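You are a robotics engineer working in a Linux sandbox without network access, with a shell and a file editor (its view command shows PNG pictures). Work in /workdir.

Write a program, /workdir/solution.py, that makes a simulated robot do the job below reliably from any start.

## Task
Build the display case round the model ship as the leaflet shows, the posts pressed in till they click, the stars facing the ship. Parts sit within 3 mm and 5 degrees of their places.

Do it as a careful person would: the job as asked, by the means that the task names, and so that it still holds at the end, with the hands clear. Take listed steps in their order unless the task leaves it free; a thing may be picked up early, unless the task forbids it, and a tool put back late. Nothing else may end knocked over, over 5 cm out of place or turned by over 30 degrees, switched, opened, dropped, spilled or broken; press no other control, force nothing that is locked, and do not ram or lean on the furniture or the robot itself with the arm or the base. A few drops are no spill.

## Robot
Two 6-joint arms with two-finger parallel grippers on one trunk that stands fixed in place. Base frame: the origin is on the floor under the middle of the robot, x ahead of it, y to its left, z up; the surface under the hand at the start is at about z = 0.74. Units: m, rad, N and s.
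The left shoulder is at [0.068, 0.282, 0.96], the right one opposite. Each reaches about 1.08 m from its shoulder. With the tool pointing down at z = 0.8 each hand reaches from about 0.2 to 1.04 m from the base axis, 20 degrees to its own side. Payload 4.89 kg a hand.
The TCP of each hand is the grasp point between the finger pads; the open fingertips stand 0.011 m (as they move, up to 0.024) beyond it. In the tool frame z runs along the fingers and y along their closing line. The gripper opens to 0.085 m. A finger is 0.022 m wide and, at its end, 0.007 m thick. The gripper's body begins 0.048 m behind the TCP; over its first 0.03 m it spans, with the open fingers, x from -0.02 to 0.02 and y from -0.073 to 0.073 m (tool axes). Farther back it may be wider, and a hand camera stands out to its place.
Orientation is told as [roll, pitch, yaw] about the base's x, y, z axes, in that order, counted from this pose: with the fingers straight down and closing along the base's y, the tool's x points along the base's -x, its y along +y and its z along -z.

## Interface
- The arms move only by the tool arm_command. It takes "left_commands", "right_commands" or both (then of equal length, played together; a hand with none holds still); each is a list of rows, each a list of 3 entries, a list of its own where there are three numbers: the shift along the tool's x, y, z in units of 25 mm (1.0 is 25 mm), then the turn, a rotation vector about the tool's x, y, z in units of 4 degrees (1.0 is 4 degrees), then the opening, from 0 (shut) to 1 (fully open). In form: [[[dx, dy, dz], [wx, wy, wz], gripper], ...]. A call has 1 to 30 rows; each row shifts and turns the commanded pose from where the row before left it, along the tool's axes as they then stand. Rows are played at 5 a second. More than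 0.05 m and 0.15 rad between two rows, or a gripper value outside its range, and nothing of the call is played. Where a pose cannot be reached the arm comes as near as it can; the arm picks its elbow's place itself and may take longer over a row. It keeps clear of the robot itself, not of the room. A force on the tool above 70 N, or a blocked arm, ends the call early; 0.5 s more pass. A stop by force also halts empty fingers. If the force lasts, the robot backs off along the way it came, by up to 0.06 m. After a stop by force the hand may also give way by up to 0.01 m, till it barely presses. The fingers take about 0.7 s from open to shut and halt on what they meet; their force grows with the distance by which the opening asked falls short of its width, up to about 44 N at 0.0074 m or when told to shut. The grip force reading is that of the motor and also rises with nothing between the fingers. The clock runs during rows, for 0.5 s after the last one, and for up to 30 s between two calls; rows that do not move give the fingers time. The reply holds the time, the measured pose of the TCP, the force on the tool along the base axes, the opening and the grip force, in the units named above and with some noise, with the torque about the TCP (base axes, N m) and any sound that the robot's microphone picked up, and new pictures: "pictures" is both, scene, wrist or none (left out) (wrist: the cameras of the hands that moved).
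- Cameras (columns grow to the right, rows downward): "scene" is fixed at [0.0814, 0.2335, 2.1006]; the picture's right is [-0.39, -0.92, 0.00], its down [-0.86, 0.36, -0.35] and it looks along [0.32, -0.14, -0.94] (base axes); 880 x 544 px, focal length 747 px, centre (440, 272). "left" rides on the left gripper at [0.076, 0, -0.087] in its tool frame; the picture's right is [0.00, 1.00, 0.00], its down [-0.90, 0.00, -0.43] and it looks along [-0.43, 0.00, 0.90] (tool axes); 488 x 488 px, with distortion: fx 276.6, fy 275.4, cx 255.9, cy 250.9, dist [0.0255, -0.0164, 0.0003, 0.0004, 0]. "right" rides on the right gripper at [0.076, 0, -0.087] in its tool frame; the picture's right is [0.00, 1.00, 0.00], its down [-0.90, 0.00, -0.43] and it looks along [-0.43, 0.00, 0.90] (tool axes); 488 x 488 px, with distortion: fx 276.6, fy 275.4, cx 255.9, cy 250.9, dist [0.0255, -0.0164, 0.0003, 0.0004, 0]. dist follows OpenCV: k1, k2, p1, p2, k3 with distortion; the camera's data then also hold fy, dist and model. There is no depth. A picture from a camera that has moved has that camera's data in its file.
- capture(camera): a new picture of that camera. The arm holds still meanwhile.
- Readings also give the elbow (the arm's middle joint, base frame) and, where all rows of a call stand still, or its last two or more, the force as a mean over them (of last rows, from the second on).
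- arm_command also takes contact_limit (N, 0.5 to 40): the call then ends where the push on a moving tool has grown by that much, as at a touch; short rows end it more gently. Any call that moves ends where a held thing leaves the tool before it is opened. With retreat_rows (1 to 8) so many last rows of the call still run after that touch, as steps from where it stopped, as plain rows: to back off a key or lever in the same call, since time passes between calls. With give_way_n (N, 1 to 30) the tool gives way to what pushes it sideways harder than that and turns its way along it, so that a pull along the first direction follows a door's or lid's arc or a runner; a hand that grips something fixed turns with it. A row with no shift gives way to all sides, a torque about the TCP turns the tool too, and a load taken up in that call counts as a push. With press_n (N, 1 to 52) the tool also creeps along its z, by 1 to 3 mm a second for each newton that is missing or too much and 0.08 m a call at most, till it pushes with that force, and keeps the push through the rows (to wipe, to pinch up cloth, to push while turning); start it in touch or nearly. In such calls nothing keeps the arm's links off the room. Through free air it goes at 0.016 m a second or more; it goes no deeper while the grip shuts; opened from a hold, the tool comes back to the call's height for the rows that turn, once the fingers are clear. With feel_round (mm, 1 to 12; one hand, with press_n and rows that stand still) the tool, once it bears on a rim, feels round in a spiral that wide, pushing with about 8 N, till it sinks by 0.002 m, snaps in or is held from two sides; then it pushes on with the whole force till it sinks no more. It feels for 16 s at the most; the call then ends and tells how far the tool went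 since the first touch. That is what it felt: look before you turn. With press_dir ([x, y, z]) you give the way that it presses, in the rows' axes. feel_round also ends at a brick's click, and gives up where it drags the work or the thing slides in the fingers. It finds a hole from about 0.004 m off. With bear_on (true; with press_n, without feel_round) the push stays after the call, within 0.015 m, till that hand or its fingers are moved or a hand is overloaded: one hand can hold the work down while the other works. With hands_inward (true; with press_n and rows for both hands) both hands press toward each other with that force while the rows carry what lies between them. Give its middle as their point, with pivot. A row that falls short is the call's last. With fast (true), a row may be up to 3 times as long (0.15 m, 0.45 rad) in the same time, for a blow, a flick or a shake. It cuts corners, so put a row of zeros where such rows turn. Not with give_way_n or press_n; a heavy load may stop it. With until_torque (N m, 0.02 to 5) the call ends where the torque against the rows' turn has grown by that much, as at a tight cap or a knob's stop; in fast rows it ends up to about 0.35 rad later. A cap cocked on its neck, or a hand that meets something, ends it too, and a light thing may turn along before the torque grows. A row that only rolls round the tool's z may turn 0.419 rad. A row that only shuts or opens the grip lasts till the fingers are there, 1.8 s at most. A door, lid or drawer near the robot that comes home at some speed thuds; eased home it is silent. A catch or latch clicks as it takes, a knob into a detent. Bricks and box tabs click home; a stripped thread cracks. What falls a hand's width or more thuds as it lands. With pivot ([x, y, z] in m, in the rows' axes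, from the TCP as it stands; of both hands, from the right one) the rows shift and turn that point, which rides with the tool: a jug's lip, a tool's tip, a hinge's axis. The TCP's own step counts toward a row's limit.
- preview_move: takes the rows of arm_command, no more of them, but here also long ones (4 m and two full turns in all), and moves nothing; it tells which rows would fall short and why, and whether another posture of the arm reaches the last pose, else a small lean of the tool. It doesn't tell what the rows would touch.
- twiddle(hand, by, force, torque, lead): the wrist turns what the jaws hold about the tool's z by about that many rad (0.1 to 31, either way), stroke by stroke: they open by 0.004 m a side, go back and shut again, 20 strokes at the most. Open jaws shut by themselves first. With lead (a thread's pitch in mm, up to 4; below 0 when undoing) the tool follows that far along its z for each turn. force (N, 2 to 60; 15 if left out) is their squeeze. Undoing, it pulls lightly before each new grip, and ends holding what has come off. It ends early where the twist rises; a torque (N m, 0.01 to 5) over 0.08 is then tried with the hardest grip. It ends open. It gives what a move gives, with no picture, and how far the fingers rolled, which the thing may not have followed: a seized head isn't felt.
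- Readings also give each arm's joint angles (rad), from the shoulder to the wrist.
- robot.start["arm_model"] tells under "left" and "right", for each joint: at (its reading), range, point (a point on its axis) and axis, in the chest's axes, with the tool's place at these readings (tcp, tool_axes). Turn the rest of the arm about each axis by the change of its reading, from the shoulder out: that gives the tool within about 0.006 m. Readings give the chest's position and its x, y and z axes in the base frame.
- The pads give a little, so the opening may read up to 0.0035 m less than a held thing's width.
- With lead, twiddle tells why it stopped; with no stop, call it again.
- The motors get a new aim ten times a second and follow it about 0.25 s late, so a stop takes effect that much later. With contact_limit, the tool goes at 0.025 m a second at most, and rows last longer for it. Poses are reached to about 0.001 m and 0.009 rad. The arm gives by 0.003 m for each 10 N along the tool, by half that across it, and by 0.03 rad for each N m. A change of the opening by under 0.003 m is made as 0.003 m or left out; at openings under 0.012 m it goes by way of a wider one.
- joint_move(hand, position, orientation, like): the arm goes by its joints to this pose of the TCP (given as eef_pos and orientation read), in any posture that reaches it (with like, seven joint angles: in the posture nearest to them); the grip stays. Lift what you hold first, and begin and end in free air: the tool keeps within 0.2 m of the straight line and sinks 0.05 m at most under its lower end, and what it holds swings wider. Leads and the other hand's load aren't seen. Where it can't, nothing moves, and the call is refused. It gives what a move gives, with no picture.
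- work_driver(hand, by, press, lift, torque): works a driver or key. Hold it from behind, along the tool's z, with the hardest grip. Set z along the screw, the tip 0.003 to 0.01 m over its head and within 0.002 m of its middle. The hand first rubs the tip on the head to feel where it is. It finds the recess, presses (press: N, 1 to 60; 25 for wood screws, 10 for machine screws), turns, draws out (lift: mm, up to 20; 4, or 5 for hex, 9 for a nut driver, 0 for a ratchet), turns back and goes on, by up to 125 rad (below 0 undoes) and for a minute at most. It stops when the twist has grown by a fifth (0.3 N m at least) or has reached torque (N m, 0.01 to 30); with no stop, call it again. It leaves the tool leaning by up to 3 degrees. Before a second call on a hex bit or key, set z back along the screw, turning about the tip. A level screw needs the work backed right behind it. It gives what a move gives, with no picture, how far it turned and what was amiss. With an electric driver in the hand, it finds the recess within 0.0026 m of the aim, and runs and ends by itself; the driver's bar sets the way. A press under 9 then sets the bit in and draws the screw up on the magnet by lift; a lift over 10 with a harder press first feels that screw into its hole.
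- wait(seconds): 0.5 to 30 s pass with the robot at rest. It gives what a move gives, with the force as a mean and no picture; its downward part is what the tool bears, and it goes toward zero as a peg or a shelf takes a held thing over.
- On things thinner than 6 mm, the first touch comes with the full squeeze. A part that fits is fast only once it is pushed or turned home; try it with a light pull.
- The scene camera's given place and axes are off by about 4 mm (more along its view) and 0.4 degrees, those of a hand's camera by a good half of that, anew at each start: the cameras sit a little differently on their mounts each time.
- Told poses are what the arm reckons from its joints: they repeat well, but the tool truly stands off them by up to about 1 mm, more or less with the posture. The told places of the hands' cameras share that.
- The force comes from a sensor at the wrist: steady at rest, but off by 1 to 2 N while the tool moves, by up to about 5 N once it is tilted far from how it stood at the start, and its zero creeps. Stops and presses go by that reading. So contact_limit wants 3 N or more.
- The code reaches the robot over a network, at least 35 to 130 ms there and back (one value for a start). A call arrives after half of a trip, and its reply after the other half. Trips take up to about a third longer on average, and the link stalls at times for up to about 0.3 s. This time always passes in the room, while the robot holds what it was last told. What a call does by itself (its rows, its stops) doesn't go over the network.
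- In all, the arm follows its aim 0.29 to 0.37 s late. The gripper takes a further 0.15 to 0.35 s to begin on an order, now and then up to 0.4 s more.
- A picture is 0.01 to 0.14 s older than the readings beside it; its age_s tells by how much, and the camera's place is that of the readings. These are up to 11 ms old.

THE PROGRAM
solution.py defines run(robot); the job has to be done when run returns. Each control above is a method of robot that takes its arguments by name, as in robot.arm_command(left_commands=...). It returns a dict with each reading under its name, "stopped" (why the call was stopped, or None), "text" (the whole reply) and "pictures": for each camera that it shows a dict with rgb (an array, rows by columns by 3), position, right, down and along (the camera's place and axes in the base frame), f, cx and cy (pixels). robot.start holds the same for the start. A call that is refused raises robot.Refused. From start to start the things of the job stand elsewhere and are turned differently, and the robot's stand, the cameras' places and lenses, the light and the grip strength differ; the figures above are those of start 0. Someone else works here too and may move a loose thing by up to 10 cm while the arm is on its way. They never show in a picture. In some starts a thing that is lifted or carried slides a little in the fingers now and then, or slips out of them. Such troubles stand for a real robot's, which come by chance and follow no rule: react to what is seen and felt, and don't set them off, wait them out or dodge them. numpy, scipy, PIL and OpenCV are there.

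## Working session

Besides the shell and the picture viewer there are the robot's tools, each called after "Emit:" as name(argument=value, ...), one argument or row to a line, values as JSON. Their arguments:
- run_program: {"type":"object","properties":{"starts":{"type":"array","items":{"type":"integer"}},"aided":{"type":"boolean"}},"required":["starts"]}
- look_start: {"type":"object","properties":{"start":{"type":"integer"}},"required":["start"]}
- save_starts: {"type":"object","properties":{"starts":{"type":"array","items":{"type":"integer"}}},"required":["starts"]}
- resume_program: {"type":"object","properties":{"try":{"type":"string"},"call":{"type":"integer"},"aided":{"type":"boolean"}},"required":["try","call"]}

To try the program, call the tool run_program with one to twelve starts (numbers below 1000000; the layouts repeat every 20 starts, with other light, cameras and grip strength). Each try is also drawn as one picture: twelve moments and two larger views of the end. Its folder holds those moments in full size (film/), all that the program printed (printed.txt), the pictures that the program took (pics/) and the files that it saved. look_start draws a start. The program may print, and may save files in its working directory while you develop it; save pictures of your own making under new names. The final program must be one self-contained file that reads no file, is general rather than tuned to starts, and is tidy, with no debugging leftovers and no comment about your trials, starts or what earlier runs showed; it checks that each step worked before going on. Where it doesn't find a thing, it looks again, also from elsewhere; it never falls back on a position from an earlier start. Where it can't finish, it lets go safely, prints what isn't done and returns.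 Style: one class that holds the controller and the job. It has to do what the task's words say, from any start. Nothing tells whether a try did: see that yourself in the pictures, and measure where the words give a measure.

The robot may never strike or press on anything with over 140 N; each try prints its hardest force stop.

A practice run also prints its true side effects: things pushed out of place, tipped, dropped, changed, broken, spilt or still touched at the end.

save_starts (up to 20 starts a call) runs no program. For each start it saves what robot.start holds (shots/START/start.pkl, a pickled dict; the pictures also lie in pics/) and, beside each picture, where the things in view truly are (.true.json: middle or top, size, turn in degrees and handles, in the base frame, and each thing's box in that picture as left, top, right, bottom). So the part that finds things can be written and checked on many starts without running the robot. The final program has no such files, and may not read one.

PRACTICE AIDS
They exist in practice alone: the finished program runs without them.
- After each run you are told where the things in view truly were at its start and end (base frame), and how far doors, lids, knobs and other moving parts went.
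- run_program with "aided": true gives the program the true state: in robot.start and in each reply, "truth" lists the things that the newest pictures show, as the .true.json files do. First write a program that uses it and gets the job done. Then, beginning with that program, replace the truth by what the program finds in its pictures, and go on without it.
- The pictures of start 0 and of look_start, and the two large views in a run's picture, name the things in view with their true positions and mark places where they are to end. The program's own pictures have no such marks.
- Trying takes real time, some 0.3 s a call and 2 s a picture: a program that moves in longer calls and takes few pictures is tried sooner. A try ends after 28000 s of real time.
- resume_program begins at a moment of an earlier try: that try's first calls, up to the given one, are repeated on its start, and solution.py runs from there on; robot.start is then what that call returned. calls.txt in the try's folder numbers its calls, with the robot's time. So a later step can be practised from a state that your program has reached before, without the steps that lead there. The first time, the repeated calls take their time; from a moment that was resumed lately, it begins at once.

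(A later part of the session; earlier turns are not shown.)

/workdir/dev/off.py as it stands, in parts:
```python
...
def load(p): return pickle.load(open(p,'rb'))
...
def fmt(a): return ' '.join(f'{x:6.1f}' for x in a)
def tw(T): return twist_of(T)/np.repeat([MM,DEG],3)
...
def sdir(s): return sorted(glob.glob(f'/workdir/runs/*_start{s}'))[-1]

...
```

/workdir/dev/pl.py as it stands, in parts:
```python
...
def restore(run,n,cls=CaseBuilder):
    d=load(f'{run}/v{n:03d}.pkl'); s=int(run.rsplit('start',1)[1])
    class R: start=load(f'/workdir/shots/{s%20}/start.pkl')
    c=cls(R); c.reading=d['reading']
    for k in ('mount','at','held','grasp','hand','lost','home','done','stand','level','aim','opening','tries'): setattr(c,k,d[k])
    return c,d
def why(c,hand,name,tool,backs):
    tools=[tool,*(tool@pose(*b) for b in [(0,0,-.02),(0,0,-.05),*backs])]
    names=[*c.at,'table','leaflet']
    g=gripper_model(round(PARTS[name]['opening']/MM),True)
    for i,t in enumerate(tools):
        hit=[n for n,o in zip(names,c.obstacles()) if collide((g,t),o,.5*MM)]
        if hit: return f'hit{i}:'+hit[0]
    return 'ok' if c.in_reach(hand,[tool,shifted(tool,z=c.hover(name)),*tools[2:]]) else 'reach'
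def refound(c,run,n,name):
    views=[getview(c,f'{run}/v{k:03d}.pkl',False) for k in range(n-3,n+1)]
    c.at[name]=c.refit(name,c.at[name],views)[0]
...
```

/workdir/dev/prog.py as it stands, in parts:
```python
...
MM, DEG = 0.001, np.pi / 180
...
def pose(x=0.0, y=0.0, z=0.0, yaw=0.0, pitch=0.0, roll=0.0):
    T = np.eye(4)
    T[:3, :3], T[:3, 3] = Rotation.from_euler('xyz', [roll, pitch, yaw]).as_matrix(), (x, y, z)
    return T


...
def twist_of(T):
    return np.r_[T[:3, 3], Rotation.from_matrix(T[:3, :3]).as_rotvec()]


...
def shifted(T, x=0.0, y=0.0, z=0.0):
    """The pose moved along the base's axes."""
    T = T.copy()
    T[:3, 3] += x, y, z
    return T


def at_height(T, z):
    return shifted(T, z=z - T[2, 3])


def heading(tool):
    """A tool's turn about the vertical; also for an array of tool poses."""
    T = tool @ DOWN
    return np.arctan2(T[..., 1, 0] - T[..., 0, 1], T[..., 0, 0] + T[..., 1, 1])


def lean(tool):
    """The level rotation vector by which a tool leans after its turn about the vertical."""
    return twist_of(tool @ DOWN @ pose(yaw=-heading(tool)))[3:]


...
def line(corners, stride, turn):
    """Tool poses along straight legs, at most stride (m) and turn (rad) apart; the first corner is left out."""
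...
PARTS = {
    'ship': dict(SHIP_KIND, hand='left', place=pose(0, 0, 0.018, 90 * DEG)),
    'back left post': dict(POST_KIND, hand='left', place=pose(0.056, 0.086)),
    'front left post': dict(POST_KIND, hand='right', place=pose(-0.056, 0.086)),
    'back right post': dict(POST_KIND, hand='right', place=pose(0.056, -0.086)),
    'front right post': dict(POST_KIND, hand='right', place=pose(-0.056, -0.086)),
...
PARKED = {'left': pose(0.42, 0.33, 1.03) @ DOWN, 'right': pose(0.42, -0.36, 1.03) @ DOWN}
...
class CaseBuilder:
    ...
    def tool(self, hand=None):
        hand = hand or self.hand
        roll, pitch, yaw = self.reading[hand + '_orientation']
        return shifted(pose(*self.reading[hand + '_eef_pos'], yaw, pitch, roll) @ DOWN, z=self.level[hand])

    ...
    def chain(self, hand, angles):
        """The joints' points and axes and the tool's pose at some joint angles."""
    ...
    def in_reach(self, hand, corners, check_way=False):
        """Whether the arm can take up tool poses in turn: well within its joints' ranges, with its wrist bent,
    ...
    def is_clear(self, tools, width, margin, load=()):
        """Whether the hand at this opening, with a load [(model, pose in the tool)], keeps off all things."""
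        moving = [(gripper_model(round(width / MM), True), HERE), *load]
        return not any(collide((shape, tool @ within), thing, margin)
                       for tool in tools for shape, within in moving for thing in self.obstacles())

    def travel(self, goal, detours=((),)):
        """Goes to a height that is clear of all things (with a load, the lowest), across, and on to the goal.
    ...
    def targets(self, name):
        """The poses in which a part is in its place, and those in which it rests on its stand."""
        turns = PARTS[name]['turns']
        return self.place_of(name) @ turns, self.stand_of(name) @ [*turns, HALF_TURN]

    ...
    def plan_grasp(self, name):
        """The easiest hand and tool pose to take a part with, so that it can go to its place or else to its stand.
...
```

Emit:
run_program(
  starts=[203,204,205,206,208,210,211,212,213,215,217,219],
)

```text
start 203: the program ran to its end; ended at 655 s after 326 calls; force stops 0; side effects: none; picture: runs/017_start203/film.png
truly, at the start (base frame, m): model ship middle [0.631, 0.439, 0.761], turned 156.0 degrees; short clear panel middle [0.553, 0.225, 0.794], turned -90.0 degrees; short clear panel middle [0.603, 0.225, 0.794], turned -90.0 degrees; long clear panel middle [0.653, 0.225, 0.794], turned -90.0 degrees; starry panel middle [0.703, 0.225, 0.794], turned -90.0 degrees; clear cover middle [0.678, -0.25, 0.772], turned -90.0 degrees; corner post middle [0.528, -0.165, 0.808], turned -90.0 degrees; corner post middle [0.528, -0.225, 0.808], turned -90.0 degrees; corner post middle [0.528, -0.285, 0.808], turned -90.0 degrees; corner post middle [0.528, -0.345, 0.808], turned -90.0 degrees; black plinth middle [0.623, 0.0, 0.774], turned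 -90.0 degrees; project board middle [0.628, 0.0, 0.756], turned -90.0 degrees; leaflet middle [0.883, 0.0, 0.873], turned -90.0 degrees
truly, at the end (base frame, m): model ship middle [0.623, -0.007, 0.806], turned -91.0 degrees; short clear panel middle [0.623, -0.085, 0.818], turned 1.0 degrees; short clear panel middle [0.623, 0.087, 0.818], turned 0.0 degrees; long clear panel middle [0.567, 0.001, 0.818], turned -90.0 degrees; starry panel middle [0.679, 0.001, 0.818], turned -90.0 degrees; clear cover middle [0.623, 0.001, 0.877], turned -90.0 degrees; corner post middle [0.678, 0.087, 0.817], turned -89.0 degrees; corner post middle [0.566, 0.087, 0.817], turned -90.0 degrees; corner post middle [0.679, -0.085, 0.817], turned -89.0 degrees; corner post middle [0.567, -0.085, 0.817], turned -180.0 degrees
293 s: the front right post slipped out of the fingers
The display case is built.

start 204: the program ran to its end; ended at 531 s after 281 calls; force stops 0; side effects: none; picture: runs/017_start204/film.png
truly, at the start (base frame, m): model ship middle [0.824, 0.42, 0.764], turned 102.0 degrees; short clear panel middle [0.653, 0.225, 0.794], turned -90.0 degrees; short clear panel middle [0.703, 0.225, 0.794], turned -90.0 degrees; long clear panel middle [0.753, 0.225, 0.794], turned -90.0 degrees; starry panel middle [0.803, 0.225, 0.794], turned -90.0 degrees; clear cover middle [0.778, -0.25, 0.772], turned -90.0 degrees; corner post middle [0.628, -0.165, 0.808], turned -90.0 degrees; corner post middle [0.628, -0.225, 0.808], turned -90.0 degrees; corner post middle [0.628, -0.285, 0.808], turned -90.0 degrees; corner post middle [0.628, -0.345, 0.808], turned -90.0 degrees; black plinth middle [0.723, 0.0, 0.774], turned -90.0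 degrees; project board middle [0.728, 0.0, 0.756], turned -90.0 degrees
truly, at the end (base frame, m): model ship middle [0.723, -0.008, 0.806], turned -90.0 degrees; short clear panel middle [0.724, -0.086, 0.818], turned 0.0 degrees; short clear panel middle [0.723, 0.086, 0.818], turned 0.0 degrees; long clear panel middle [0.667, 0.0, 0.818], turned -90.0 degrees; starry panel middle [0.779, 0.0, 0.818], turned -90.0 degrees; clear cover middle [0.724, 0.0, 0.877], turned -90.0 degrees; corner post middle [0.779, 0.086, 0.817], turned -90.0 degrees; corner post middle [0.667, 0.086, 0.817], turned -90.0 degrees; corner post middle [0.78, -0.086, 0.817], turned -90.0 degrees; corner post middle [0.668, -0.086, 0.817], turned -90.0 degrees
The display case is built.

start 205: the program ran to its end; ended at 575 s after 306 calls; force stops 0; side effects: none; picture: runs/017_start205/film.png
truly, at the start (base frame, m): model ship middle [0.896, 0.464, 0.755], turned 56.0 degrees; short clear panel middle [0.653, 0.225, 0.794], turned -90.0 degrees; short clear panel middle [0.703, 0.225, 0.794], turned -90.0 degrees; long clear panel middle [0.753, 0.225, 0.794], turned -90.0 degrees; starry panel middle [0.803, 0.225, 0.794], turned -90.0 degrees; clear cover middle [0.778, -0.25, 0.772], turned -90.0 degrees; corner post middle [0.628, -0.165, 0.808], turned -90.0 degrees; corner post middle [0.628, -0.225, 0.808], turned -90.0 degrees; corner post middle [0.628, -0.285, 0.808], turned -90.0 degrees; corner post middle [0.628, -0.345, 0.808], turned -90.0 degrees; black plinth middle [0.723, 0.0, 0.774], turned -90.0 degrees; project board middle [0.728, 0.0, 0.756], turned -90.0 degrees
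truly, at the end (base frame, m): model ship middle [0.723, -0.008, 0.806], turned -90.0 degrees; short clear panel middle [0.723, -0.086, 0.818], turned 0.0 degrees; short clear panel middle [0.723, 0.086, 0.818], turned 0.0 degrees; long clear panel middle [0.667, 0.0, 0.818], turned -90.0 degrees; starry panel middle [0.779, 0.0, 0.818], turned -90.0 degrees; clear cover middle [0.724, 0.0, 0.877], turned -90.0 degrees; corner post middle [0.779, 0.086, 0.817], turned -90.0 degrees; corner post middle [0.667, 0.086, 0.817], turned -90.0 degrees; corner post middle [0.779, -0.086, 0.817], turned -91.0 degrees; corner post middle [0.667, -0.086, 0.817], turned -90.0 degrees
The display case is built.

start 206: the program ran to its end; ended at 598 s after 302 calls; force stops 0; side effects: none; picture: runs/017_start206/film.png
truly, at the start (base frame, m): model ship middle [0.628, 0.311, 0.764], turned 152.0 degrees; short clear panel middle [0.703, 0.225, 0.794], turned -90.0 degrees; short clear panel middle [0.753, 0.225, 0.794], turned -90.0 degrees; long clear panel middle [0.803, 0.225, 0.794], turned -90.0 degrees; starry panel middle [0.853, 0.225, 0.794], turned -90.0 degrees; clear cover middle [0.828, -0.25, 0.772], turned -90.0 degrees; corner post middle [0.678, -0.165, 0.808], turned -90.0 degrees; corner post middle [0.678, -0.225, 0.808], turned -90.0 degrees; corner post middle [0.678, -0.285, 0.808], turned -90.0 degrees; corner post middle [0.678, -0.345, 0.808], turned -90.0 degrees; black plinth middle [0.773, 0.0, 0.774], turned -90.0 degrees; project board middle [0.778, 0.0, 0.756], turned -90.0 degrees
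truly, at the end (base frame, m): model ship middle [0.773, -0.008, 0.806], turned -90.0 degrees; short clear panel middle [0.773, -0.086, 0.818], turned 0.0 degrees; short clear panel middle [0.772, 0.086, 0.818], turned 0.0 degrees; long clear panel middle [0.717, 0.0, 0.818], turned -90.0 degrees; starry panel middle [0.829, 0.0, 0.818], turned -90.0 degrees; clear cover middle [0.773, 0.0, 0.877], turned -90.0 degrees; corner post middle [0.829, 0.086, 0.817], turned -90.0 degrees; corner post middle [0.717, 0.086, 0.817], turned -90.0 degrees; corner post middle [0.829, -0.086, 0.817], turned -90.0 degrees; corner post middle [0.717, -0.086, 0.817], turned -90.0 degrees
The display case is built.

start 208: the program ran to its end; ended at 769 s after 375 calls; force stops 0; side effects: none; picture: runs/017_start208/film.png
truly, at the start (base frame, m): model ship middle [0.683, 0.43, 0.764], turned 69.0 degrees; short clear panel middle [0.603, 0.225, 0.794], turned -90.0 degrees; short clear panel middle [0.653, 0.225, 0.794], turned -90.0 degrees; long clear panel middle [0.703, 0.225, 0.794], turned -90.0 degrees; starry panel middle [0.753, 0.225, 0.794], turned -90.0 degrees; clear cover middle [0.728, -0.25, 0.772], turned -90.0 degrees; corner post middle [0.578, -0.165, 0.808], turned -90.0 degrees; corner post middle [0.578, -0.225, 0.808], turned -90.0 degrees; corner post middle [0.578, -0.285, 0.808], turned -90.0 degrees; corner post middle [0.578, -0.345, 0.808], turned -90.0 degrees; black plinth middle [0.673, 0.0, 0.774], turned -90.0 degrees; project board middle [0.678, 0.0, 0.756], turned -90.0 degrees
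truly, at the end (base frame, m): model ship middle [0.673, -0.008, 0.806], turned -91.0 degrees; short clear panel middle [0.675, 0.086, 0.818], turned -1.0 degrees; short clear panel middle [0.673, -0.086, 0.818], turned -1.0 degrees; long clear panel middle [0.617, 0.001, 0.818], turned -91.0 degrees; starry panel middle [0.73, -0.001, 0.818], turned -91.0 degrees; clear cover middle [0.674, 0.0, 0.877], turned -91.0 degrees; corner post middle [0.73, 0.085, 0.817], turned -91.0 degrees; corner post middle [0.618, 0.087, 0.817], turned -91.0 degrees; corner post middle [0.728, -0.087, 0.817], turned -92.0 degrees; corner post middle [0.616, -0.085, 0.817], turned 179.0 degrees
236 s: the back right post slipped out of the fingers
378 s: the front right post slipped out of the fingers
The display case is built.

start 210: the program ran to its end; ended at 696 s after 362 calls; force stops 0; side effects: none; picture: runs/017_start210/film.png
truly, at the start (base frame, m): model ship middle [0.71, 0.365, 0.764], turned 161.0 degrees; short clear panel middle [0.703, 0.225, 0.794], turned -90.0 degrees; short clear panel middle [0.753, 0.225, 0.794], turned -90.0 degrees; long clear panel middle [0.803, 0.225, 0.794], turned -90.0 degrees; starry panel middle [0.853, 0.225, 0.794], turned -90.0 degrees; clear cover middle [0.828, -0.25, 0.772], turned -90.0 degrees; corner post middle [0.678, -0.165, 0.808], turned -90.0 degrees; corner post middle [0.678, -0.225, 0.808], turned -90.0 degrees; corner post middle [0.678, -0.285, 0.808], turned -90.0 degrees; corner post middle [0.678, -0.345, 0.808], turned -90.0 degrees; black plinth middle [0.773, 0.0, 0.774], turned -90.0 degrees; project board middle [0.778, 0.0, 0.756], turned -90.0 degrees
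truly, at the end (base frame, m): model ship middle [0.774, -0.007, 0.806], turned -91.0 degrees; short clear panel middle [0.775, 0.087, 0.818], turned 0.0 degrees; short clear panel middle [0.774, -0.085, 0.818], turned -1.0 degrees; long clear panel middle [0.718, 0.002, 0.818], turned -90.0 degrees; starry panel middle [0.83, 0.0, 0.818], turned -90.0 degrees; clear cover middle [0.774, 0.001, 0.877], turned -90.0 degrees; corner post middle [0.831, 0.087, 0.817], turned -90.0 degrees; corner post middle [0.719, 0.087, 0.817], turned -90.0 degrees; corner post middle [0.83, -0.085, 0.817], turned -91.0 degrees; corner post middle [0.718, -0.085, 0.817], turned -90.0 degrees
97 s: the ship slipped out of the fingers
274 s: the front left post did not go in
449 s: the right panel slipped out of the fingers
The display case is built.

start 211: the program ran to its end; ended at 577 s after 293 calls; force stops 0; side effects: none; picture: runs/017_start211/film.png
truly, at the start (base frame, m): model ship middle [0.767, 0.493, 0.755], turned -67.0 degrees; short clear panel middle [0.703, 0.225, 0.794], turned -90.0 degrees; short clear panel middle [0.753, 0.225, 0.794], turned -90.0 degrees; long clear panel middle [0.803, 0.225, 0.794], turned -90.0 degrees; starry panel middle [0.853, 0.225, 0.794], turned -90.0 degrees; clear cover middle [0.828, -0.25, 0.772], turned -90.0 degrees; corner post middle [0.678, -0.165, 0.808], turned -90.0 degrees; corner post middle [0.678, -0.225, 0.808], turned -90.0 degrees; corner post middle [0.678, -0.285, 0.808], turned -90.0 degrees; corner post middle [0.678, -0.345, 0.808], turned -90.0 degrees; black plinth middle [0.773, 0.0, 0.774], turned -90.0 degrees; project board middle [0.778, 0.0, 0.756], turned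 -90.0 degrees
truly, at the end (base frame, m): model ship middle [0.774, -0.01, 0.806], turned -90.0 degrees; short clear panel middle [0.773, -0.088, 0.818], turned 0.0 degrees; short clear panel middle [0.774, 0.084, 0.818], turned 0.0 degrees; long clear panel middle [0.717, -0.002, 0.818], turned -90.0 degrees; starry panel middle [0.83, -0.002, 0.818], turned -90.0 degrees; clear cover middle [0.774, -0.001, 0.877], turned -90.0 degrees; corner post middle [0.83, 0.084, 0.817], turned -90.0 degrees; corner post middle [0.718, 0.084, 0.817], turned -90.0 degrees; corner post middle [0.83, -0.088, 0.817], turned -90.0 degrees; corner post middle [0.718, -0.088, 0.817], turned -90.0 degrees
The display case is built.

start 212: the program ran to its end; ended at 565 s after 280 calls; force stops 0; side effects: none; picture: runs/017_start212/film.png
truly, at the start (base frame, m): model ship middle [0.97, 0.466, 0.755], turned -4.0 degrees; short clear panel middle [0.703, 0.225, 0.794], turned -90.0 degrees; short clear panel middle [0.753, 0.225, 0.794], turned -90.0 degrees; long clear panel middle [0.803, 0.225, 0.794], turned -90.0 degrees; starry panel middle [0.853, 0.225, 0.794], turned -90.0 degrees; clear cover middle [0.828, -0.25, 0.772], turned -90.0 degrees; corner post middle [0.678, -0.165, 0.808], turned -90.0 degrees; corner post middle [0.678, -0.225, 0.808], turned -90.0 degrees; corner post middle [0.678, -0.285, 0.808], turned -90.0 degrees; corner post middle [0.678, -0.345, 0.808], turned -90.0 degrees; black plinth middle [0.773, 0.0, 0.774], turned -90.0 degrees; project board middle [0.778, 0.0, 0.756], turned -90.0 degrees
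truly, at the end (base frame, m): model ship middle [0.774, -0.008, 0.806], turned -90.0 degrees; short clear panel middle [0.775, -0.086, 0.818], turned 0.0 degrees; short clear panel middle [0.773, 0.086, 0.818], turned 0.0 degrees; long clear panel middle [0.719, 0.0, 0.818], turned -90.0 degrees; starry panel middle [0.831, 0.0, 0.818], turned -90.0 degrees; clear cover middle [0.775, 0.0, 0.877], turned -90.0 degrees; corner post middle [0.83, 0.086, 0.817], turned -90.0 degrees; corner post middle [0.718, 0.086, 0.817], turned -90.0 degrees; corner post middle [0.831, -0.086, 0.817], turned -90.0 degrees; corner post middle [0.719, -0.086, 0.817], turned -89.0 degrees
The display case is built.

start 213: the program ran to its end; ended at 880 s after 386 calls; force stops 0; side effects: none; picture: runs/017_start213/film.png
truly, at the start (base frame, m): model ship middle [0.681, 0.351, 0.764], turned -119.0 degrees; short clear panel middle [0.703, 0.225, 0.794], turned -90.0 degrees; short clear panel middle [0.753, 0.225, 0.794], turned -90.0 degrees; long clear panel middle [0.803, 0.225, 0.794], turned -90.0 degrees; starry panel middle [0.853, 0.225, 0.794], turned -90.0 degrees; clear cover middle [0.828, -0.25, 0.772], turned -90.0 degrees; corner post middle [0.678, -0.165, 0.808], turned -90.0 degrees; corner post middle [0.678, -0.225, 0.808], turned -90.0 degrees; corner post middle [0.678, -0.285, 0.808], turned -90.0 degrees; corner post middle [0.678, -0.345, 0.808], turned -90.0 degrees; black plinth middle [0.773, 0.0, 0.774], turned -90.0 degrees; project board middle [0.778, 0.0, 0.756], turned -90.0 degrees
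truly, at the end (base frame, m): model ship middle [0.774, -0.008, 0.806], turned -90.0 degrees; short clear panel middle [0.703, 0.225, 0.794], turned -90.0 degrees; short clear panel middle [0.753, 0.225, 0.794], turned -90.0 degrees; long clear panel middle [0.803, 0.225, 0.794], turned -90.0 degrees; starry panel middle [0.898, 0.224, 0.762], turned -95.0 degrees; clear cover middle [0.828, -0.25, 0.772], turned -90.0 degrees; corner post middle [0.83, 0.085, 0.817], turned -90.0 degrees; corner post middle [0.718, 0.086, 0.817], turned -91.0 degrees; corner post middle [0.83, -0.087, 0.817], turned -90.0 degrees; corner post middle [0.718, -0.086, 0.817], turned -90.0 degrees
387 s: the starry panel was set down for a new grip
426 s: the starry panel lies where no hand can take it
464 s: the starry panel lies where no hand can take it
501 s: the starry panel lies where no hand can take it
539 s: the starry panel lies where no hand can take it
576 s: the starry panel lies where no hand can take it
614 s: the starry panel lies where no hand can take it
651 s: the starry panel lies where no hand can take it
688 s: the starry panel lies where no hand can take it
725 s: the starry panel lies where no hand can take it
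763 s: the starry panel lies where no hand can take it
800 s: the starry panel lies where no hand can take it
837 s: the starry panel lies where no hand can take it
873 s: the starry panel lies where no hand can take it
878 s: the arm fell short
Not done: starry panel, right panel, left panel, front panel, cover

start 215: the program ran to its end; ended at 566 s after 295 calls; force stops 0; side effects: none; picture: runs/017_start215/film.png
truly, at the start (base frame, m): model ship middle [0.666, 0.428, 0.763], turned -77.0 degrees; short clear panel middle [0.603, 0.225, 0.794], turned -90.0 degrees; short clear panel middle [0.653, 0.225, 0.794], turned -90.0 degrees; long clear panel middle [0.703, 0.225, 0.794], turned -90.0 degrees; starry panel middle [0.753, 0.225, 0.794], turned -90.0 degrees; clear cover middle [0.728, -0.25, 0.772], turned -90.0 degrees; corner post middle [0.578, -0.165, 0.808], turned -90.0 degrees; corner post middle [0.578, -0.225, 0.808], turned -90.0 degrees; corner post middle [0.578, -0.285, 0.808], turned -90.0 degrees; corner post middle [0.578, -0.345, 0.808], turned -90.0 degrees; black plinth middle [0.673, 0.0, 0.774], turned -90.0 degrees; project board middle [0.678, 0.0, 0.756], turned -90.0 degrees
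truly, at the end (base frame, m): model ship middle [0.673, -0.008, 0.806], turned -90.0 degrees; short clear panel middle [0.673, -0.086, 0.818], turned 0.0 degrees; short clear panel middle [0.674, 0.086, 0.818], turned -1.0 degrees; long clear panel middle [0.617, 0.001, 0.818], turned -90.0 degrees; starry panel middle [0.729, -0.001, 0.818], turned -90.0 degrees; clear cover middle [0.673, 0.0, 0.877], turned -90.0 degrees; corner post middle [0.73, 0.086, 0.817], turned -90.0 degrees; corner post middle [0.618, 0.087, 0.817], turned -91.0 degrees; corner post middle [0.728, -0.086, 0.817], turned -90.0 degrees; corner post middle [0.616, -0.085, 0.817], turned -90.0 degrees
The display case is built.

start 217: the program ran to its end; ended at 617 s after 322 calls; force stops 0; side effects: none; picture: runs/017_start217/film.png
truly, at the start (base frame, m): model ship middle [0.595, 0.454, 0.76], turned -175.0 degrees; short clear panel middle [0.553, 0.225, 0.794], turned -90.0 degrees; short clear panel middle [0.603, 0.225, 0.794], turned -90.0 degrees; long clear panel middle [0.653, 0.225, 0.794], turned -90.0 degrees; starry panel middle [0.703, 0.225, 0.794], turned -90.0 degrees; clear cover middle [0.678, -0.25, 0.772], turned -90.0 degrees; corner post middle [0.528, -0.165, 0.808], turned -90.0 degrees; corner post middle [0.528, -0.225, 0.808], turned -90.0 degrees; corner post middle [0.528, -0.285, 0.808], turned -90.0 degrees; corner post middle [0.528, -0.345, 0.808], turned -90.0 degrees; black plinth middle [0.623, 0.0, 0.774], turned -90.0 degrees; project board middle [0.628, 0.0, 0.756], turned -90.0 degrees; leaflet middle [0.883, 0.0, 0.873], turned -90.0 degrees
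truly, at the end (base frame, m): model ship middle [0.624, -0.007, 0.806], turned -90.0 degrees; short clear panel middle [0.624, 0.086, 0.818], turned 0.0 degrees; short clear panel middle [0.624, -0.086, 0.818], turned 0.0 degrees; long clear panel middle [0.568, 0.0, 0.818], turned -90.0 degrees; starry panel middle [0.68, 0.0, 0.818], turned -90.0 degrees; clear cover middle [0.624, 0.001, 0.877], turned -90.0 degrees; corner post middle [0.68, 0.086, 0.817], turned -90.0 degrees; corner post middle [0.568, 0.086, 0.817], turned -90.0 degrees; corner post middle [0.68, -0.086, 0.817], turned -90.0 degrees; corner post middle [0.568, -0.086, 0.817], turned -90.0 degrees
525 s: the cover slipped out of the fingers
The display case is built.

start 219: the program ran to its end; ended at 653 s after 319 calls; force stops 0; side effects: none; picture: runs/017_start219/film.png
truly, at the start (base frame, m): model ship middle [0.694, 0.433, 0.763], turned -48.0 degrees; short clear panel middle [0.553, 0.225, 0.794], turned -90.0 degrees; short clear panel middle [0.603, 0.225, 0.794], turned -90.0 degrees; long clear panel middle [0.653, 0.225, 0.794], turned -90.0 degrees; starry panel middle [0.703, 0.225, 0.794], turned -90.0 degrees; clear cover middle [0.678, -0.25, 0.772], turned -90.0 degrees; corner post middle [0.528, -0.165, 0.808], turned -90.0 degrees; corner post middle [0.528, -0.225, 0.808], turned -90.0 degrees; corner post middle [0.528, -0.285, 0.808], turned -90.0 degrees; corner post middle [0.528, -0.345, 0.808], turned -90.0 degrees; black plinth middle [0.623, 0.0, 0.774], turned -90.0 degrees; project board middle [0.628, 0.0, 0.756], turned -90.0 degrees; leaflet middle [0.883, 0.0, 0.873], turned -90.0 degrees
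truly, at the end (base frame, m): model ship middle [0.623, -0.009, 0.806], turned -90.0 degrees; short clear panel middle [0.623, -0.087, 0.818], turned 0.0 degrees; short clear panel middle [0.623, 0.085, 0.818], turned 0.0 degrees; long clear panel middle [0.567, -0.001, 0.818], turned -90.0 degrees; starry panel middle [0.679, 0.0, 0.818], turned -90.0 degrees; clear cover middle [0.623, 0.0, 0.877], turned -90.0 degrees; corner post middle [0.679, 0.085, 0.817], turned -90.0 degrees; corner post middle [0.567, 0.085, 0.817], turned -90.0 degrees; corner post middle [0.679, -0.087, 0.817], turned -90.0 degrees; corner post middle [0.567, -0.087, 0.817], turned -90.0 degrees
97 s: the ship slipped out of the fingers
The display case is built.
```

```bash
cd /workdir; grep -n "starry" -A0 runs/017_start213/log.txt | head -5; awk '$1>335 && $1<470' runs/017_start213/log.txt | cut -c1-220; echo; for s in 203 208 210 217; do echo "--- $s"; grep -E "!!|FOUND|in hand.*slid \[[^]]*-?[0-9]{2}\.[0-9]" runs/017_start$s/log.txt | cut -c1-200; done
```

```text
84: 340.7 c180 v31 == fetch starry panel
85: 354.0 c184 v32 locate starry panel q 0.70 moved [-0.9 1.7 -0.1 0.2 -0.6 -0.2] 
86: 366.9 c191 v32 fetched starry panel w [2.9] F 28.4 left lean [0.3 -0.5] yaw -90 hold [-0.0 -0.1 76.4] 
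--
90: 386.9 c201 v33 !! the starry panel was set down for a new grip
 340.7 c180 v31 plinth q 0.82 moved [-0.7 -0.0 0.0 0.0 0.0 -0.0]
 340.7 c180 v31 locate front right post q 0.74 moved [-0.1 -0.6 -0.5 -0.2 0.1 0.5] 
 340.7 c180 v31 locate ship q 0.81 moved [0.4 0.6 1.7 0.1 0.7 -0.2] 
 340.7 c180 v31 == fetch starry panel
 354.0 c184 v32 locate starry panel q 0.70 moved [-0.9 1.7 -0.1 0.2 -0.6 -0.2] 
 366.9 c191 v32 fetched starry panel w [2.9] F 28.4 left lean [0.3 -0.5] yaw -90 hold [-0.0 -0.1 76.4] 
 370.1 c193 v33 in hand q 0.45 left lean [0.1 -0.4] yaw -90 slid [0.0 0.0 0.0 0.0 -0.0 0.0] 
 382.5 c198 v33 lowered True [0.8 -0.2 23.7 0.1 -0.4 -0.0] F [0.4, -0.2, 0.6]
 382.5 c198 v33 let go [0.8 -0.2 23.7 0.1 -0.4 -0.0]
 386.9 c201 v33 !! the starry panel was set down for a new grip
 426.3 c216 v39 FOUND starry panel q 0.84 6 views, on board [77.2 229.3 28.4 3.3 110.8 -5.0] 
 426.3 c216 v39 == fetch starry panel
 426.3 c216 v39 !! the starry panel lies where no hand can take it
 463.6 c230 v45 FOUND starry panel q 0.85 6 views, on board [77.2 229.4 28.6 3.3 110.9 -5.1] 
 463.6 c230 v45 == fetch starry panel
 463.6 c230 v45 !! the starry panel lies where no hand can take it

--- 203
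 293.3 c153 v29 !! the front right post slipped out of the fingers
 348.2 c176 v39 FOUND front right post q 0.88 4 views, on board [-70.8 -161.4 9.3 -46.6 58.8 72.8] 
--- 208
 236.4 c117 v26 !! the back right post slipped out of the fingers
 291.1 c140 v36 FOUND back right post q 0.88 4 views, on board [-61.9 -234.2 12.8 0.1 -0.1 -179.3] 
 378.0 c190 v40 !! the front right post slipped out of the fingers
 432.5 c213 v50 FOUND front right post q 0.78 4 views, on board [-52.9 -85.0 45.1 -9.7 -113.8 5.1] 
--- 210
  97.1 c48 v17 !! the ship slipped out of the fingers
 140.1 c69 v26 FOUND ship q 0.91 4 views, on board [-136.0 377.0 0.6 -0.1 0.4 -3.8] 
 274.0 c143 v35 !! the front left post did not go in
 449.1 c242 v47 !! the right panel slipped out of the fingers
 503.2 c265 v57 FOUND right panel q 0.72 4 views, on board [-26.1 226.3 -0.2 0.4 0.3 -0.2] 
--- 217
 524.6 c278 v44 !! the cover slipped out of the fingers
 576.6 c301 v54 FOUND cover q 0.73 4 views, on board [51.1 -251.6 10.6 0.1 -0.2 -0.1] 
```

View /workdir/runs/017_start213/film.png

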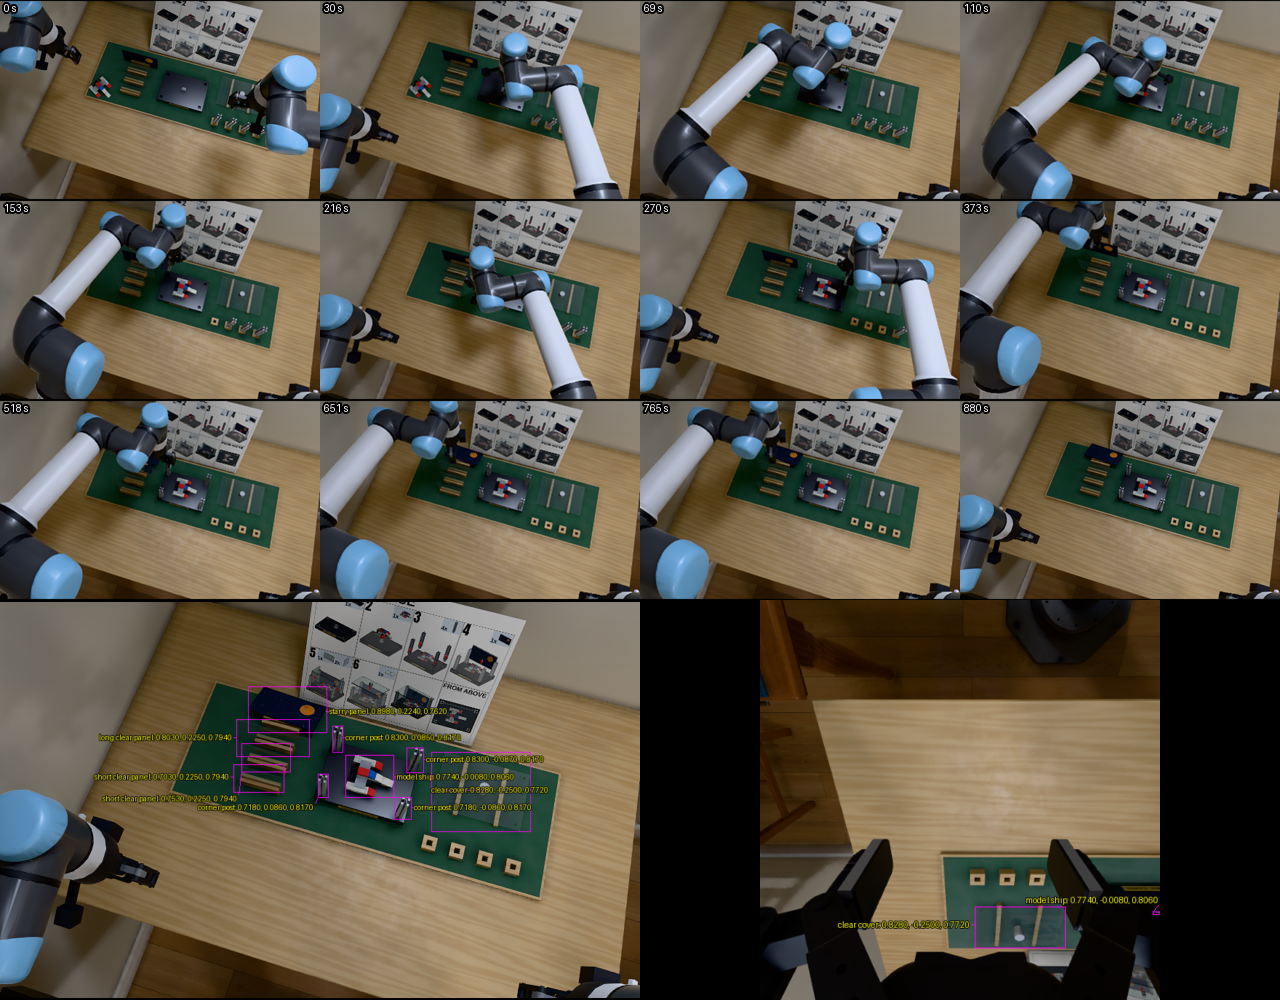

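```bash
cd /workdir/dev; export OMP_NUM_THREADS=1; cat off.py; cat > t1.py <<'E'
from pl import *
run=sdir(213); c,d=restore(run,33); print(c.held, c.level)
name=c.held; hold=inv(c.grasp)
for T in c.targets(name)[0]:
    t=T@hold; print(t[:3,3], why(c,'left',name,t,()))
    for h in np.arange(0.11,0.16,0.004): print(round(h,3), c.in_reach('left',[t,shifted(t,z=h)]), end='; ')
print()
print(c.robot.start['arm_model']['left']['range'])
E
python3 t1.py
```

```text
# offline helpers on logged views
import sys; sys.path.insert(0,'/workdir/dev')
import pickle, glob, numpy as np, cv2
from prog import *
from geo import save, grid, gam
def load(p): return pickle.load(open(p,'rb'))
def builder(s):
    class R:
        start=load(f'/workdir/shots/{s%20}/start.pkl')
    return CaseBuilder(R)
def getview(c,path,state=True):
    d=load(path) if isinstance(path,str) else path; v=dict(d,rgb=d['rgb'].astype(np.float32),screens=[])
    if d['camera'] in HANDS: v['screens']=[(gripper_model(round(d['width']/MM),False),d['carrier'])]
    if 'green' not in v:
        r, g, b = np.log(cv2.GaussianBlur(v['rgb'], (0, 0), 0.7) + 10).transpose(2, 0, 1)
        v.update(green=np.minimum(g - r - 0.15, g - b + 0.15) / 0.15, red=(r - np.maximum(g, b) - 0.7) / 0.4, blue=(b - np.maximum(r, g) - 0.28) / 0.25, warm=r - b)
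    if state:
        c.mount=dict(d['mount']); c.at=dict(d['at']); c.held=d['held']; c.grasp=d['grasp']; c.hand=d['hand']
        if d['camera'] in HANDS:
            T=d['carrier']; c.reading=dict(c.reading); h=d['camera']
            c.reading[h+'_eef_pos']=T[:3,3]; c.reading[h+'_orientation']=Rotation.from_matrix((T@DOWN)[:3,:3]).as_euler('xyz'); c.reading[h+'_grip_width']=d['width']
    return v
def tr(v,name): return [t for t in v['truth'] if t['name']==name]
def fmt(a): return ' '.join(f'{x:6.1f}' for x in a)
def tw(T): return twist_of(T)/np.repeat([MM,DEG],3)
def overlay(c,v,items,f=2,g=0.7,screens=(),crop=None):
    im=cv2.resize(gam(v['rgb'],g),None,fx=f,fy=f,interpolation=cv2.INTER_CUBIC); allp=[]
    P=lambda p:tuple(np.rint(((p+0.5)*f-0.5)*16).astype(int))
    for shape,T in items:
        e=c.edges(v,shape,T,[*items,*screens],T,4)
        if e is None: continue
        miss,h=c.peaks(e['sharp'],1.0); allp.append(e['uv'])
        for uv,t,m,hh in zip(e['uv'],e['tangent'],miss,h):
            col=(0,255,0) if abs(m)<0.5 and hh>.5 else (255,255,0) if abs(m)<1.1 and hh>.5 else (255,0,255)
            cv2.line(im,P(uv-0.45*t),P(uv+0.45*t),col,1,cv2.LINE_AA,4)
    if crop:
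        p=np.concatenate(allp) if allp else np.array([[244,244]]); m=(p.min(0)+p.max(0))/2*f; M=np.float32([[1,0,crop[0]/2-m[0]],[0,1,crop[1]/2-m[1]]]).round()
        im=cv2.warpAffine(im,M,crop)
    return np.ascontiguousarray(im[::-1,::-1]) if v['camera']!='scene' else im
def sdir(s): return sorted(glob.glob(f'/workdir/runs/*_start{s}'))[-1]

def old(c,path):
    """a view of the first aided batch"""
    d=load(path); last=d['last']; c.reading=last
    h='scene' if 'dist' not in d else min(HANDS,key=lambda h:norm(np.subtract(last[h+'_eef_pos'],d['position'])))
    if h in HANDS: c.hand=h
    v=c.view_of(h,d); v['truth']=d['truth']; v['told']=inv(v['carrier'])@c.told_camera(d); return v
starry panel {'left': np.float64(0.0068797974517468274), 'right': np.float64(0.005479797451746871)}
[ 0.82974654 -0.00190921  0.85560803] reach
0.11 True; 0.114 True; 0.118 True; 0.122 True; 0.126 True; 0.13 True; 0.134 True; 0.138 False; 0.142 False; 0.146 False; 0.15 False; 0.154 False; 0.158 False; 
[[-2.96706, 2.96706], [-1.65806, 1.95477], [0.0, 0.0], [0.03491, 2.86234], [-1.15192, 4.76475], [-2.96706, 2.96706], [-3.05433, 3.05433]]
```

```bash
cd /workdir/runs/017_start213; ls | grep -v pkl; tail -8 calls.txt | cut -c1-400; tail -5 log.txt
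```

```text
calls.txt
film
film.png
log.txt
pics
printed.txt
solution.py
379 853.5 s arm_command
380 857.2 s arm_command
381 858.3 s arm_command
382 864.0 s arm_command
383 865.1 s arm_command
384 873.2 s arm_command
385 878.0 s arm_command
386 879.5 s arm_command
 836.7 c370 v105 !! the starry panel lies where no hand can take it
 873.2 c384 v111 FOUND starry panel q 0.84 6 views, on board [77.2 229.3 28.6 3.4 111.1 -5.2] 
 873.2 c384 v111 == fetch starry panel
 873.2 c384 v111 !! the starry panel lies where no hand can take it
 878.0 c385 v111 !! the arm fell short
```

```bash
cd /workdir/dev; export OMP_NUM_THREADS=1; cat > t1.py <<'E'
from pl import *
import glob
run=sdir(213); n=len(glob.glob(run+'/v*.pkl')); c,d=restore(run,n)
print(c.hand, c.reading['left_joint angles'], c.tool()[:3,3], heading(c.tool())/DEG, d['calls'])
c.move=lambda *k,**o: [print(np.round(T[:3,3],3), round(heading(T)/DEG)) for T in k]
c.travel(PARKED['left'])
E
python3 t1.py
```

```text
left [0.077, 0.728, 0.0, 1.079, 1.801, 1.566, -1.175] [0.8101    0.2267    0.9496798] -71.73471702260706 383
[0.81  0.228 1.03 ] -70
[0.42 0.33 1.03] 0
[0.42 0.33 1.03] 0
```

```bash
cd /workdir/dev; export OMP_NUM_THREADS=1; cat > t1.py <<'E'
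from pl import *
import glob,sys
for s in (213,203):
  run=sdir(s); n=len(glob.glob(run+'/v*.pkl'))
  for k in range(4,min(n+1,60),1 if s==213 else 3):
    d=load(f'{run}/v{k:03d}.pkl')
    if d['camera']=='scene': continue
    print(k,d['camera'][0],d['calls'],'yaw %.0f'%(heading(d['carrier'])/DEG),fmt(tw(inv(d['aim'][d['camera']])@d['carrier'])))
E
python3 t1.py
```

```text
4 r 7 yaw -0    0.7    0.1    0.1    0.0    0.0    0.2
5 r 11 yaw -1   -0.0   -0.2    0.2    0.0    0.0    0.3
6 r 13 yaw 69   -0.1   -0.1   -0.4   -0.1   -0.1    0.3
7 r 15 yaw -70    0.0    0.1   -0.6    0.1   -0.1    0.1
8 r 17 yaw -1   -0.0    0.1    0.3   -0.0    0.2    0.2
9 l 20 yaw -1    0.5    0.1    0.5    0.3    0.1    0.2
10 l 24 yaw -1    0.2   -0.4   -0.4   -0.2   -0.1    0.1
11 l 26 yaw 70    0.2    0.0   -0.1   -0.2   -0.2    0.1
12 l 28 yaw -70    0.1   -0.2   -0.2   -0.2   -0.0    0.1
13 l 30 yaw -1    0.5   -0.2    0.1   -0.3   -0.1    0.2
14 l 32 yaw -1    0.0   -0.9   -0.5   -0.3   -0.1    0.1
15 l 34 yaw -91   -0.4   -0.0   -0.6   -0.1    0.2    0.1
16 l 37 yaw 60   -0.4   -0.2   -0.6    0.1   -0.4    0.2
17 l 39 yaw 60   -0.3   -0.4   -0.7    0.0   -0.3    0.0
18 l 48 yaw 89   -0.8    0.4   -0.2    0.1   -0.2    0.1
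19 l 60 yaw -0    0.2   -1.1   -0.1   -0.3    0.0   -0.0
20 l 63 yaw -1    0.9   -0.6   -0.1   -0.3   -0.0    0.1
21 l 72 yaw -1   -0.1   -0.9   -0.8   -0.1    0.1   -0.0
22 l 85 yaw -1   -0.3    0.3    0.2    0.0    0.3   -0.0
23 r 89 yaw -1    1.3   -0.1    0.7    0.1   -0.1    0.6
24 r 97 yaw -1   -1.9   -0.9    0.8   -0.1    0.1    0.7
25 r 111 yaw -1   -0.5   -0.1    0.3    0.0   -0.1    0.0
26 r 114 yaw -1   -1.5   -0.2   -0.6    0.0   -0.1    0.1
27 r 122 yaw -1   -0.3    0.1    0.4    0.1    0.1    0.2
28 r 146 yaw -1    0.6   -0.0    1.3    0.2   -0.1   -0.1
29 r 149 yaw -1   -0.5    0.4    1.4    0.2   -0.1    0.1
30 r 157 yaw -1    0.2    0.7    1.2    0.2    0.1    0.2
31 r 180 yaw -0    0.4   -0.2   -0.8    0.2   -0.3   -0.1
32 l 184 yaw -90    0.7    1.2   -0.7    0.1    0.1    0.0
33 l 193 yaw -90    0.7    0.7   -0.8   -0.4   -0.0    0.0
34 l 205 yaw -0   -0.5    0.4    0.2   -0.1    0.4    0.0
35 l 207 yaw -0   -0.2    0.4   -0.2   -0.1    0.4    0.0
36 l 209 yaw -0   -0.6    0.8   -0.8   -0.1    0.4    0.0
37 l 211 yaw -0   -0.5    0.4    0.0   -0.1    0.4    0.0
38 l 213 yaw 70   -0.3   -0.4    0.1   -0.2   -0.0    0.2
39 l 215 yaw -70    0.3    0.7    0.1    0.1    0.0    0.1
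40 l 219 yaw -0   -0.6    0.5    0.1    0.1    0.1    0.3
41 l 221 yaw -0   -1.0    0.3    0.2    0.1    0.1    0.3
42 l 223 yaw -0   -0.4    0.8   -0.5    0.1    0.1    0.3
43 l 225 yaw -0    0.2    0.4    0.4   -0.1    0.3    0.2
44 l 227 yaw 70   -0.2   -0.6    0.3   -0.4    0.2    0.4
45 l 229 yaw -70    0.2    0.6    0.4    0.1    0.0    0.2
46 l 233 yaw -0   -0.7    0.3    0.1    0.1    0.1    0.3
47 l 235 yaw -0   -0.9   -0.1    0.2    0.1    0.1    0.3
48 l 237 yaw -0   -1.0    0.8   -0.1    0.1    0.1    0.3
49 l 239 yaw -0    0.3    0.3    0.0    0.1    0.1    0.3
50 l 241 yaw 69   -0.0   -0.4    0.1   -0.2    0.2    0.7
51 l 243 yaw -70   -0.4    0.4    0.1    0.1    0.1    0.3
52 l 247 yaw -1   -0.1    0.2    0.1   -0.0    0.2    0.5
53 l 249 yaw -1   -1.0   -0.0   -0.2   -0.0    0.2    0.6
54 l 251 yaw -1   -0.9    1.0   -0.5   -0.0    0.2    0.5
55 l 253 yaw -1    0.2    0.2    0.2   -0.0    0.2    0.6
56 l 255 yaw 69   -0.8   -0.4    0.3   -0.4    0.3    0.6
57 l 257 yaw -71   -0.4    0.2    0.3    0.1    0.1    0.6
58 l 261 yaw -1    0.0   -0.0   -0.1    0.1    0.2    0.7
59 l 263 yaw -1   -1.3    0.2   -0.3    0.1    0.2    0.8
4 r 7 yaw 0    0.1   -0.5   -0.3   -0.1   -0.1   -0.0
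7 r 15 yaw -70    0.3   -0.2   -0.2    0.0    0.1   -0.0
10 l 24 yaw 0    0.0   -0.0   -0.4    0.1   -0.1    0.2
13 l 30 yaw -0   -0.7   -0.4    0.2   -0.1   -0.3    0.7
16 l 37 yaw -24   -3.3    1.6   -0.2    0.2   -0.2    0.4
19 l 59 yaw 0   -0.8   -0.4   -0.9    0.0    0.3   -0.3
22 l 95 yaw 0    0.4   -0.1   -1.5    0.1   -0.2   -0.0
25 r 120 yaw 1    0.1   -0.0   -2.5   -0.0   -0.3   -0.4
28 r 144 yaw 0    0.3   -0.6   -1.6    0.1    0.0    0.1
31 r 159 yaw 0    0.4    0.1   -0.1   -0.1   -0.1   -0.1
34 r 165 yaw 70    0.4    0.4    0.1    0.1    0.1    0.3
37 r 172 yaw -35    0.5   -0.5   -0.1   -0.2    0.1    0.1
40 r 179 yaw 83    0.4   -0.1   -0.1   -0.1    0.0    0.0
43 l 211 yaw -90   -1.0    0.1   -0.7   -0.3    0.3    0.2
46 l 233 yaw -90    0.4   -0.6   -1.3   -0.2   -0.1   -0.1
49 l 254 yaw -90    0.4   -0.3   -0.4   -0.1    0.0   -0.0
52 l 286 yaw -90    0.1    0.3   -0.6   -0.2    0.1   -0.0
55 r 307 yaw 0   -0.2    1.0   -2.1   -0.0   -0.2   -0.0
```

```bash
cd /workdir; grep -E "!!|DROP|FOUND|fetched" runs/016_start141/log.txt | cut -c1-190
```

```text
 106.4 c45 v17 fetched ship w [16.0] F 41.3 left lean [0.5 -0.4] yaw -98 hold [0.6 0.0 38.3] err [0.1 0.0 -1.8] yaw 0.0 tilt 0.5/0
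 117.9 c48 v17 DROP ship share 0.86 at [-5.1 0.0 72.0]
 117.9 c48 v17 !! the ship was dropped (forced)
 168.6 c71 v27 FOUND ship q 0.85 4 views, on board [-23.7 1.7 35.4 -13.5 -13.1 89.7] err [0.2 -0.2 -1.2] yaw 0.4 tilt 16.9/17
 198.5 c82 v29 fetched ship w [16.0] F 40.0 left lean [16.1 -16.4] yaw -87 hold [-19.5 -0.0 40.5] err [0.3 -0.1 -1.2] yaw -0.8 tilt 16.9/17
 235.4 c102 v32 fetched back left post w [16.0] F 40.6 left lean [-0.3 0.3] yaw 0 hold [0.2 0.0 82.1] err [-0.6 0.4 -0.1] yaw 0.0 tilt 0.3/0
 286.9 c130 v35 fetched front left post w [16.0] F 40.5 right lean [-0.1 -0.1] yaw 0 hold [0.1 -0.0 81.1] err [-0.1 -0.8 -0.1] yaw 0.4 tilt 0.3/0
 290.2 c131 v35 DROP front left post share 0.61 at [-75.9 -38.9 75.0]
 290.2 c131 v35 !! the front left post was dropped (forced)
 347.5 c154 v45 FOUND front left post q 0.83 4 views, on board [-149.2 -8.7 7.5 27.3 107.0 104.5] err [1.6 -1.1 -0.6] yaw -0.2 tilt 89.6/90
 347.5 c154 v45 !! no clear way
 347.5 c154 v45 !! no clear way
 347.5 c154 v45 !! no clear way
 347.5 c154 v45 !! no clear way
 369.4 c164 v46 fetched front left post w [16.0] F 40.7 right lean [-27.6 11.9] yaw 54 hold [-20.0 0.0 56.8] err [1.0 0.2 -0.8] yaw 5.3 tilt 89.4/90
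 386.4 c172 v47 !! the front left post did not go in
 461.7 c207 v50 fetched back right post w [16.0] F 40.6 right lean [-0.1 -0.1] yaw 0 hold [-0.2 -0.0 79.9] err [-2.4 -1.0 20.2] yaw 0.2 tilt 0.1/2
 466.0 c208 v50 DROP back right post share 0.97 at [48.2 -88.0 75.0]
 466.0 c208 v50 !! the back right post was dropped (forced)
 522.4 c231 v60 FOUND back right post q 0.83 4 views, on board [48.1 -88.2 24.6 -0.1 0.1 -1.7] err [0.3 -0.8 -0.8] yaw -0.6 tilt 0.1/0
 564.5 c254 v62 fetched front right post w [16.0] F 40.7 right lean [-0.1 -0.2] yaw 0 hold [-0.3 -0.0 81.5] err [-0.2 -0.5 0.6] yaw 0.4 tilt 0.1/0
 567.8 c255 v62 DROP front right post share 0.77 at [-72.8 -152.0 75.0]
 567.8 c255 v62 !! the front right post was dropped (forced)
 623.2 c278 v72 FOUND front right post q 0.74 4 views, on board [-44.7 -145.9 7.3 60.6 -79.0 -75.2] err [-0.7 -0.9 -1.1] yaw 0.5 tilt 90.0/90
 623.2 c278 v72 !! the front right post lies where no hand can take it
 681.8 c300 v82 FOUND front right post q 0.73 4 views, on board [-44.4 -146.4 7.6 -78.4 -57.0 65.5] err [-0.3 -1.3 -0.8] yaw 0.5 tilt 89.9/90
 702.5 c310 v83 !! the front right post slipped out of the fingers
 760.5 c333 v93 FOUND front right post q 0.75 4 views, on board [-47.3 -149.5 7.6 -77.4 -57.3 62.1] err [0.1 -1.2 -0.8] yaw 0.8 tilt 90.0/90
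 782.2 c343 v94 fetched front right post w [16.0] F 40.9 right lean [-11.3 -28.3] yaw -12 hold [22.8 0.0 86.7] err [-0.5 -0.4 -1.9] yaw 1.4 tilt 90.2/90
 784.5 c344 v94 !! the front right post slipped out of the fingers
 841.7 c367 v104 FOUND front right post q 0.73 4 views, on board [-66.2 -133.3 7.6 4.0 -90.1 7.8] err [-0.6 -0.9 -0.9] yaw 3.3 tilt 90.1/90
 859.2 c375 v105 fetched front right post w [16.0] F 41.0 right lean [5.0 -45.2] yaw 8 hold [18.7 0.0 79.9] err [-0.6 -0.7 -0.5] yaw 12.9 tilt 90.3/90
 873.9 c380 v106 !! the front right post did not go in
```

```bash
cd /workdir/dev; export OMP_NUM_THREADS=1; cat > t1.py <<'E'
from pl import *
run=sdir(141); c,d=restore(run,45); name='front left post'; refound(c,run,45,name); c.fumbles=1
hand,tool=c.plan_grasp(name); goal=tool@pose(*PARTS[name]['looks'][0]); start=c.aim[hand]
for T in (start,goal): print(hand,np.round(T[:3,3],3),heading(T)/DEG,lean(T)/DEG)
for z in np.arange(0.8,1.1,0.03):
    across=[at_height(start,z),at_height(goal,z)]
    print(round(z,2),c.is_clear(line(across,.016,.1),c.opening[hand],.01),c.in_reach(hand,[*across,goal],True),c.in_reach(hand,[*across,goal],False))
angles=np.array(c.reading[hand+'_joint angles'])
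for T in line([start,at_height(start,.95),at_height(goal,.95),goal],.08,.2):
    for _ in range(8):
        points, axes, tl = c.chain(hand, angles); miss = np.r_[(T - tl)[:3, 3], twist_of(T @ inv(tl))[3:]]
        J = np.r_[np.cross(axes, tl[:3, 3] - points).T, axes.T]; angles=angles+J.T @ np.linalg.solve(J @ J.T + 1e-4 * np.eye(6), miss)
    print(np.round(angles,2), round(axes[4]@axes[6],2))
E
python3 t1.py
```

```text
right [0.659 0.037 0.821] 100.0 [0. 0. 0.]
right [0.68  0.078 0.827] 54.380495954126744 [-2.73520062e+01  1.25679621e+01  5.20580895e-15]
0.8 False True True
0.83 True False False
0.86 True False False
0.89 True False False
0.92 True False False
0.95 True False False
0.98 True False False
1.01 True False False
1.04 True False False
1.07 True False False
1.1 True False False
[ 0.47  0.72  0.    1.25  1.97  1.57 -1.27] 0.0
[ 0.47  0.67  0.    1.17  1.83  1.57 -1.27] 0.0
[ 0.49  0.72  0.    1.06  1.72  1.62 -1.14] 0.05
[ 0.51  0.78  0.    0.94  1.6   1.66 -1.  ] 0.09
[ 0.53  0.85  0.    0.81  1.48  1.7  -0.86] 0.13
[ 0.55  0.94  0.    0.65  1.33  1.74 -0.72] 0.17
[ 0.56  1.04  0.    0.44  1.17  1.77 -0.58] 0.2
[ 0.57  1.24  0.    0.06  0.91  1.81 -0.44] 0.23
[ 0.59  1.09  0.    0.39  1.02  1.84 -0.3 ] 0.26
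[ 0.59  1.35  0.   -0.01  0.88  1.84 -0.3 ] 0.26
[ 0.59  1.48  0.   -0.13  0.9   1.84 -0.3 ] 0.26
```

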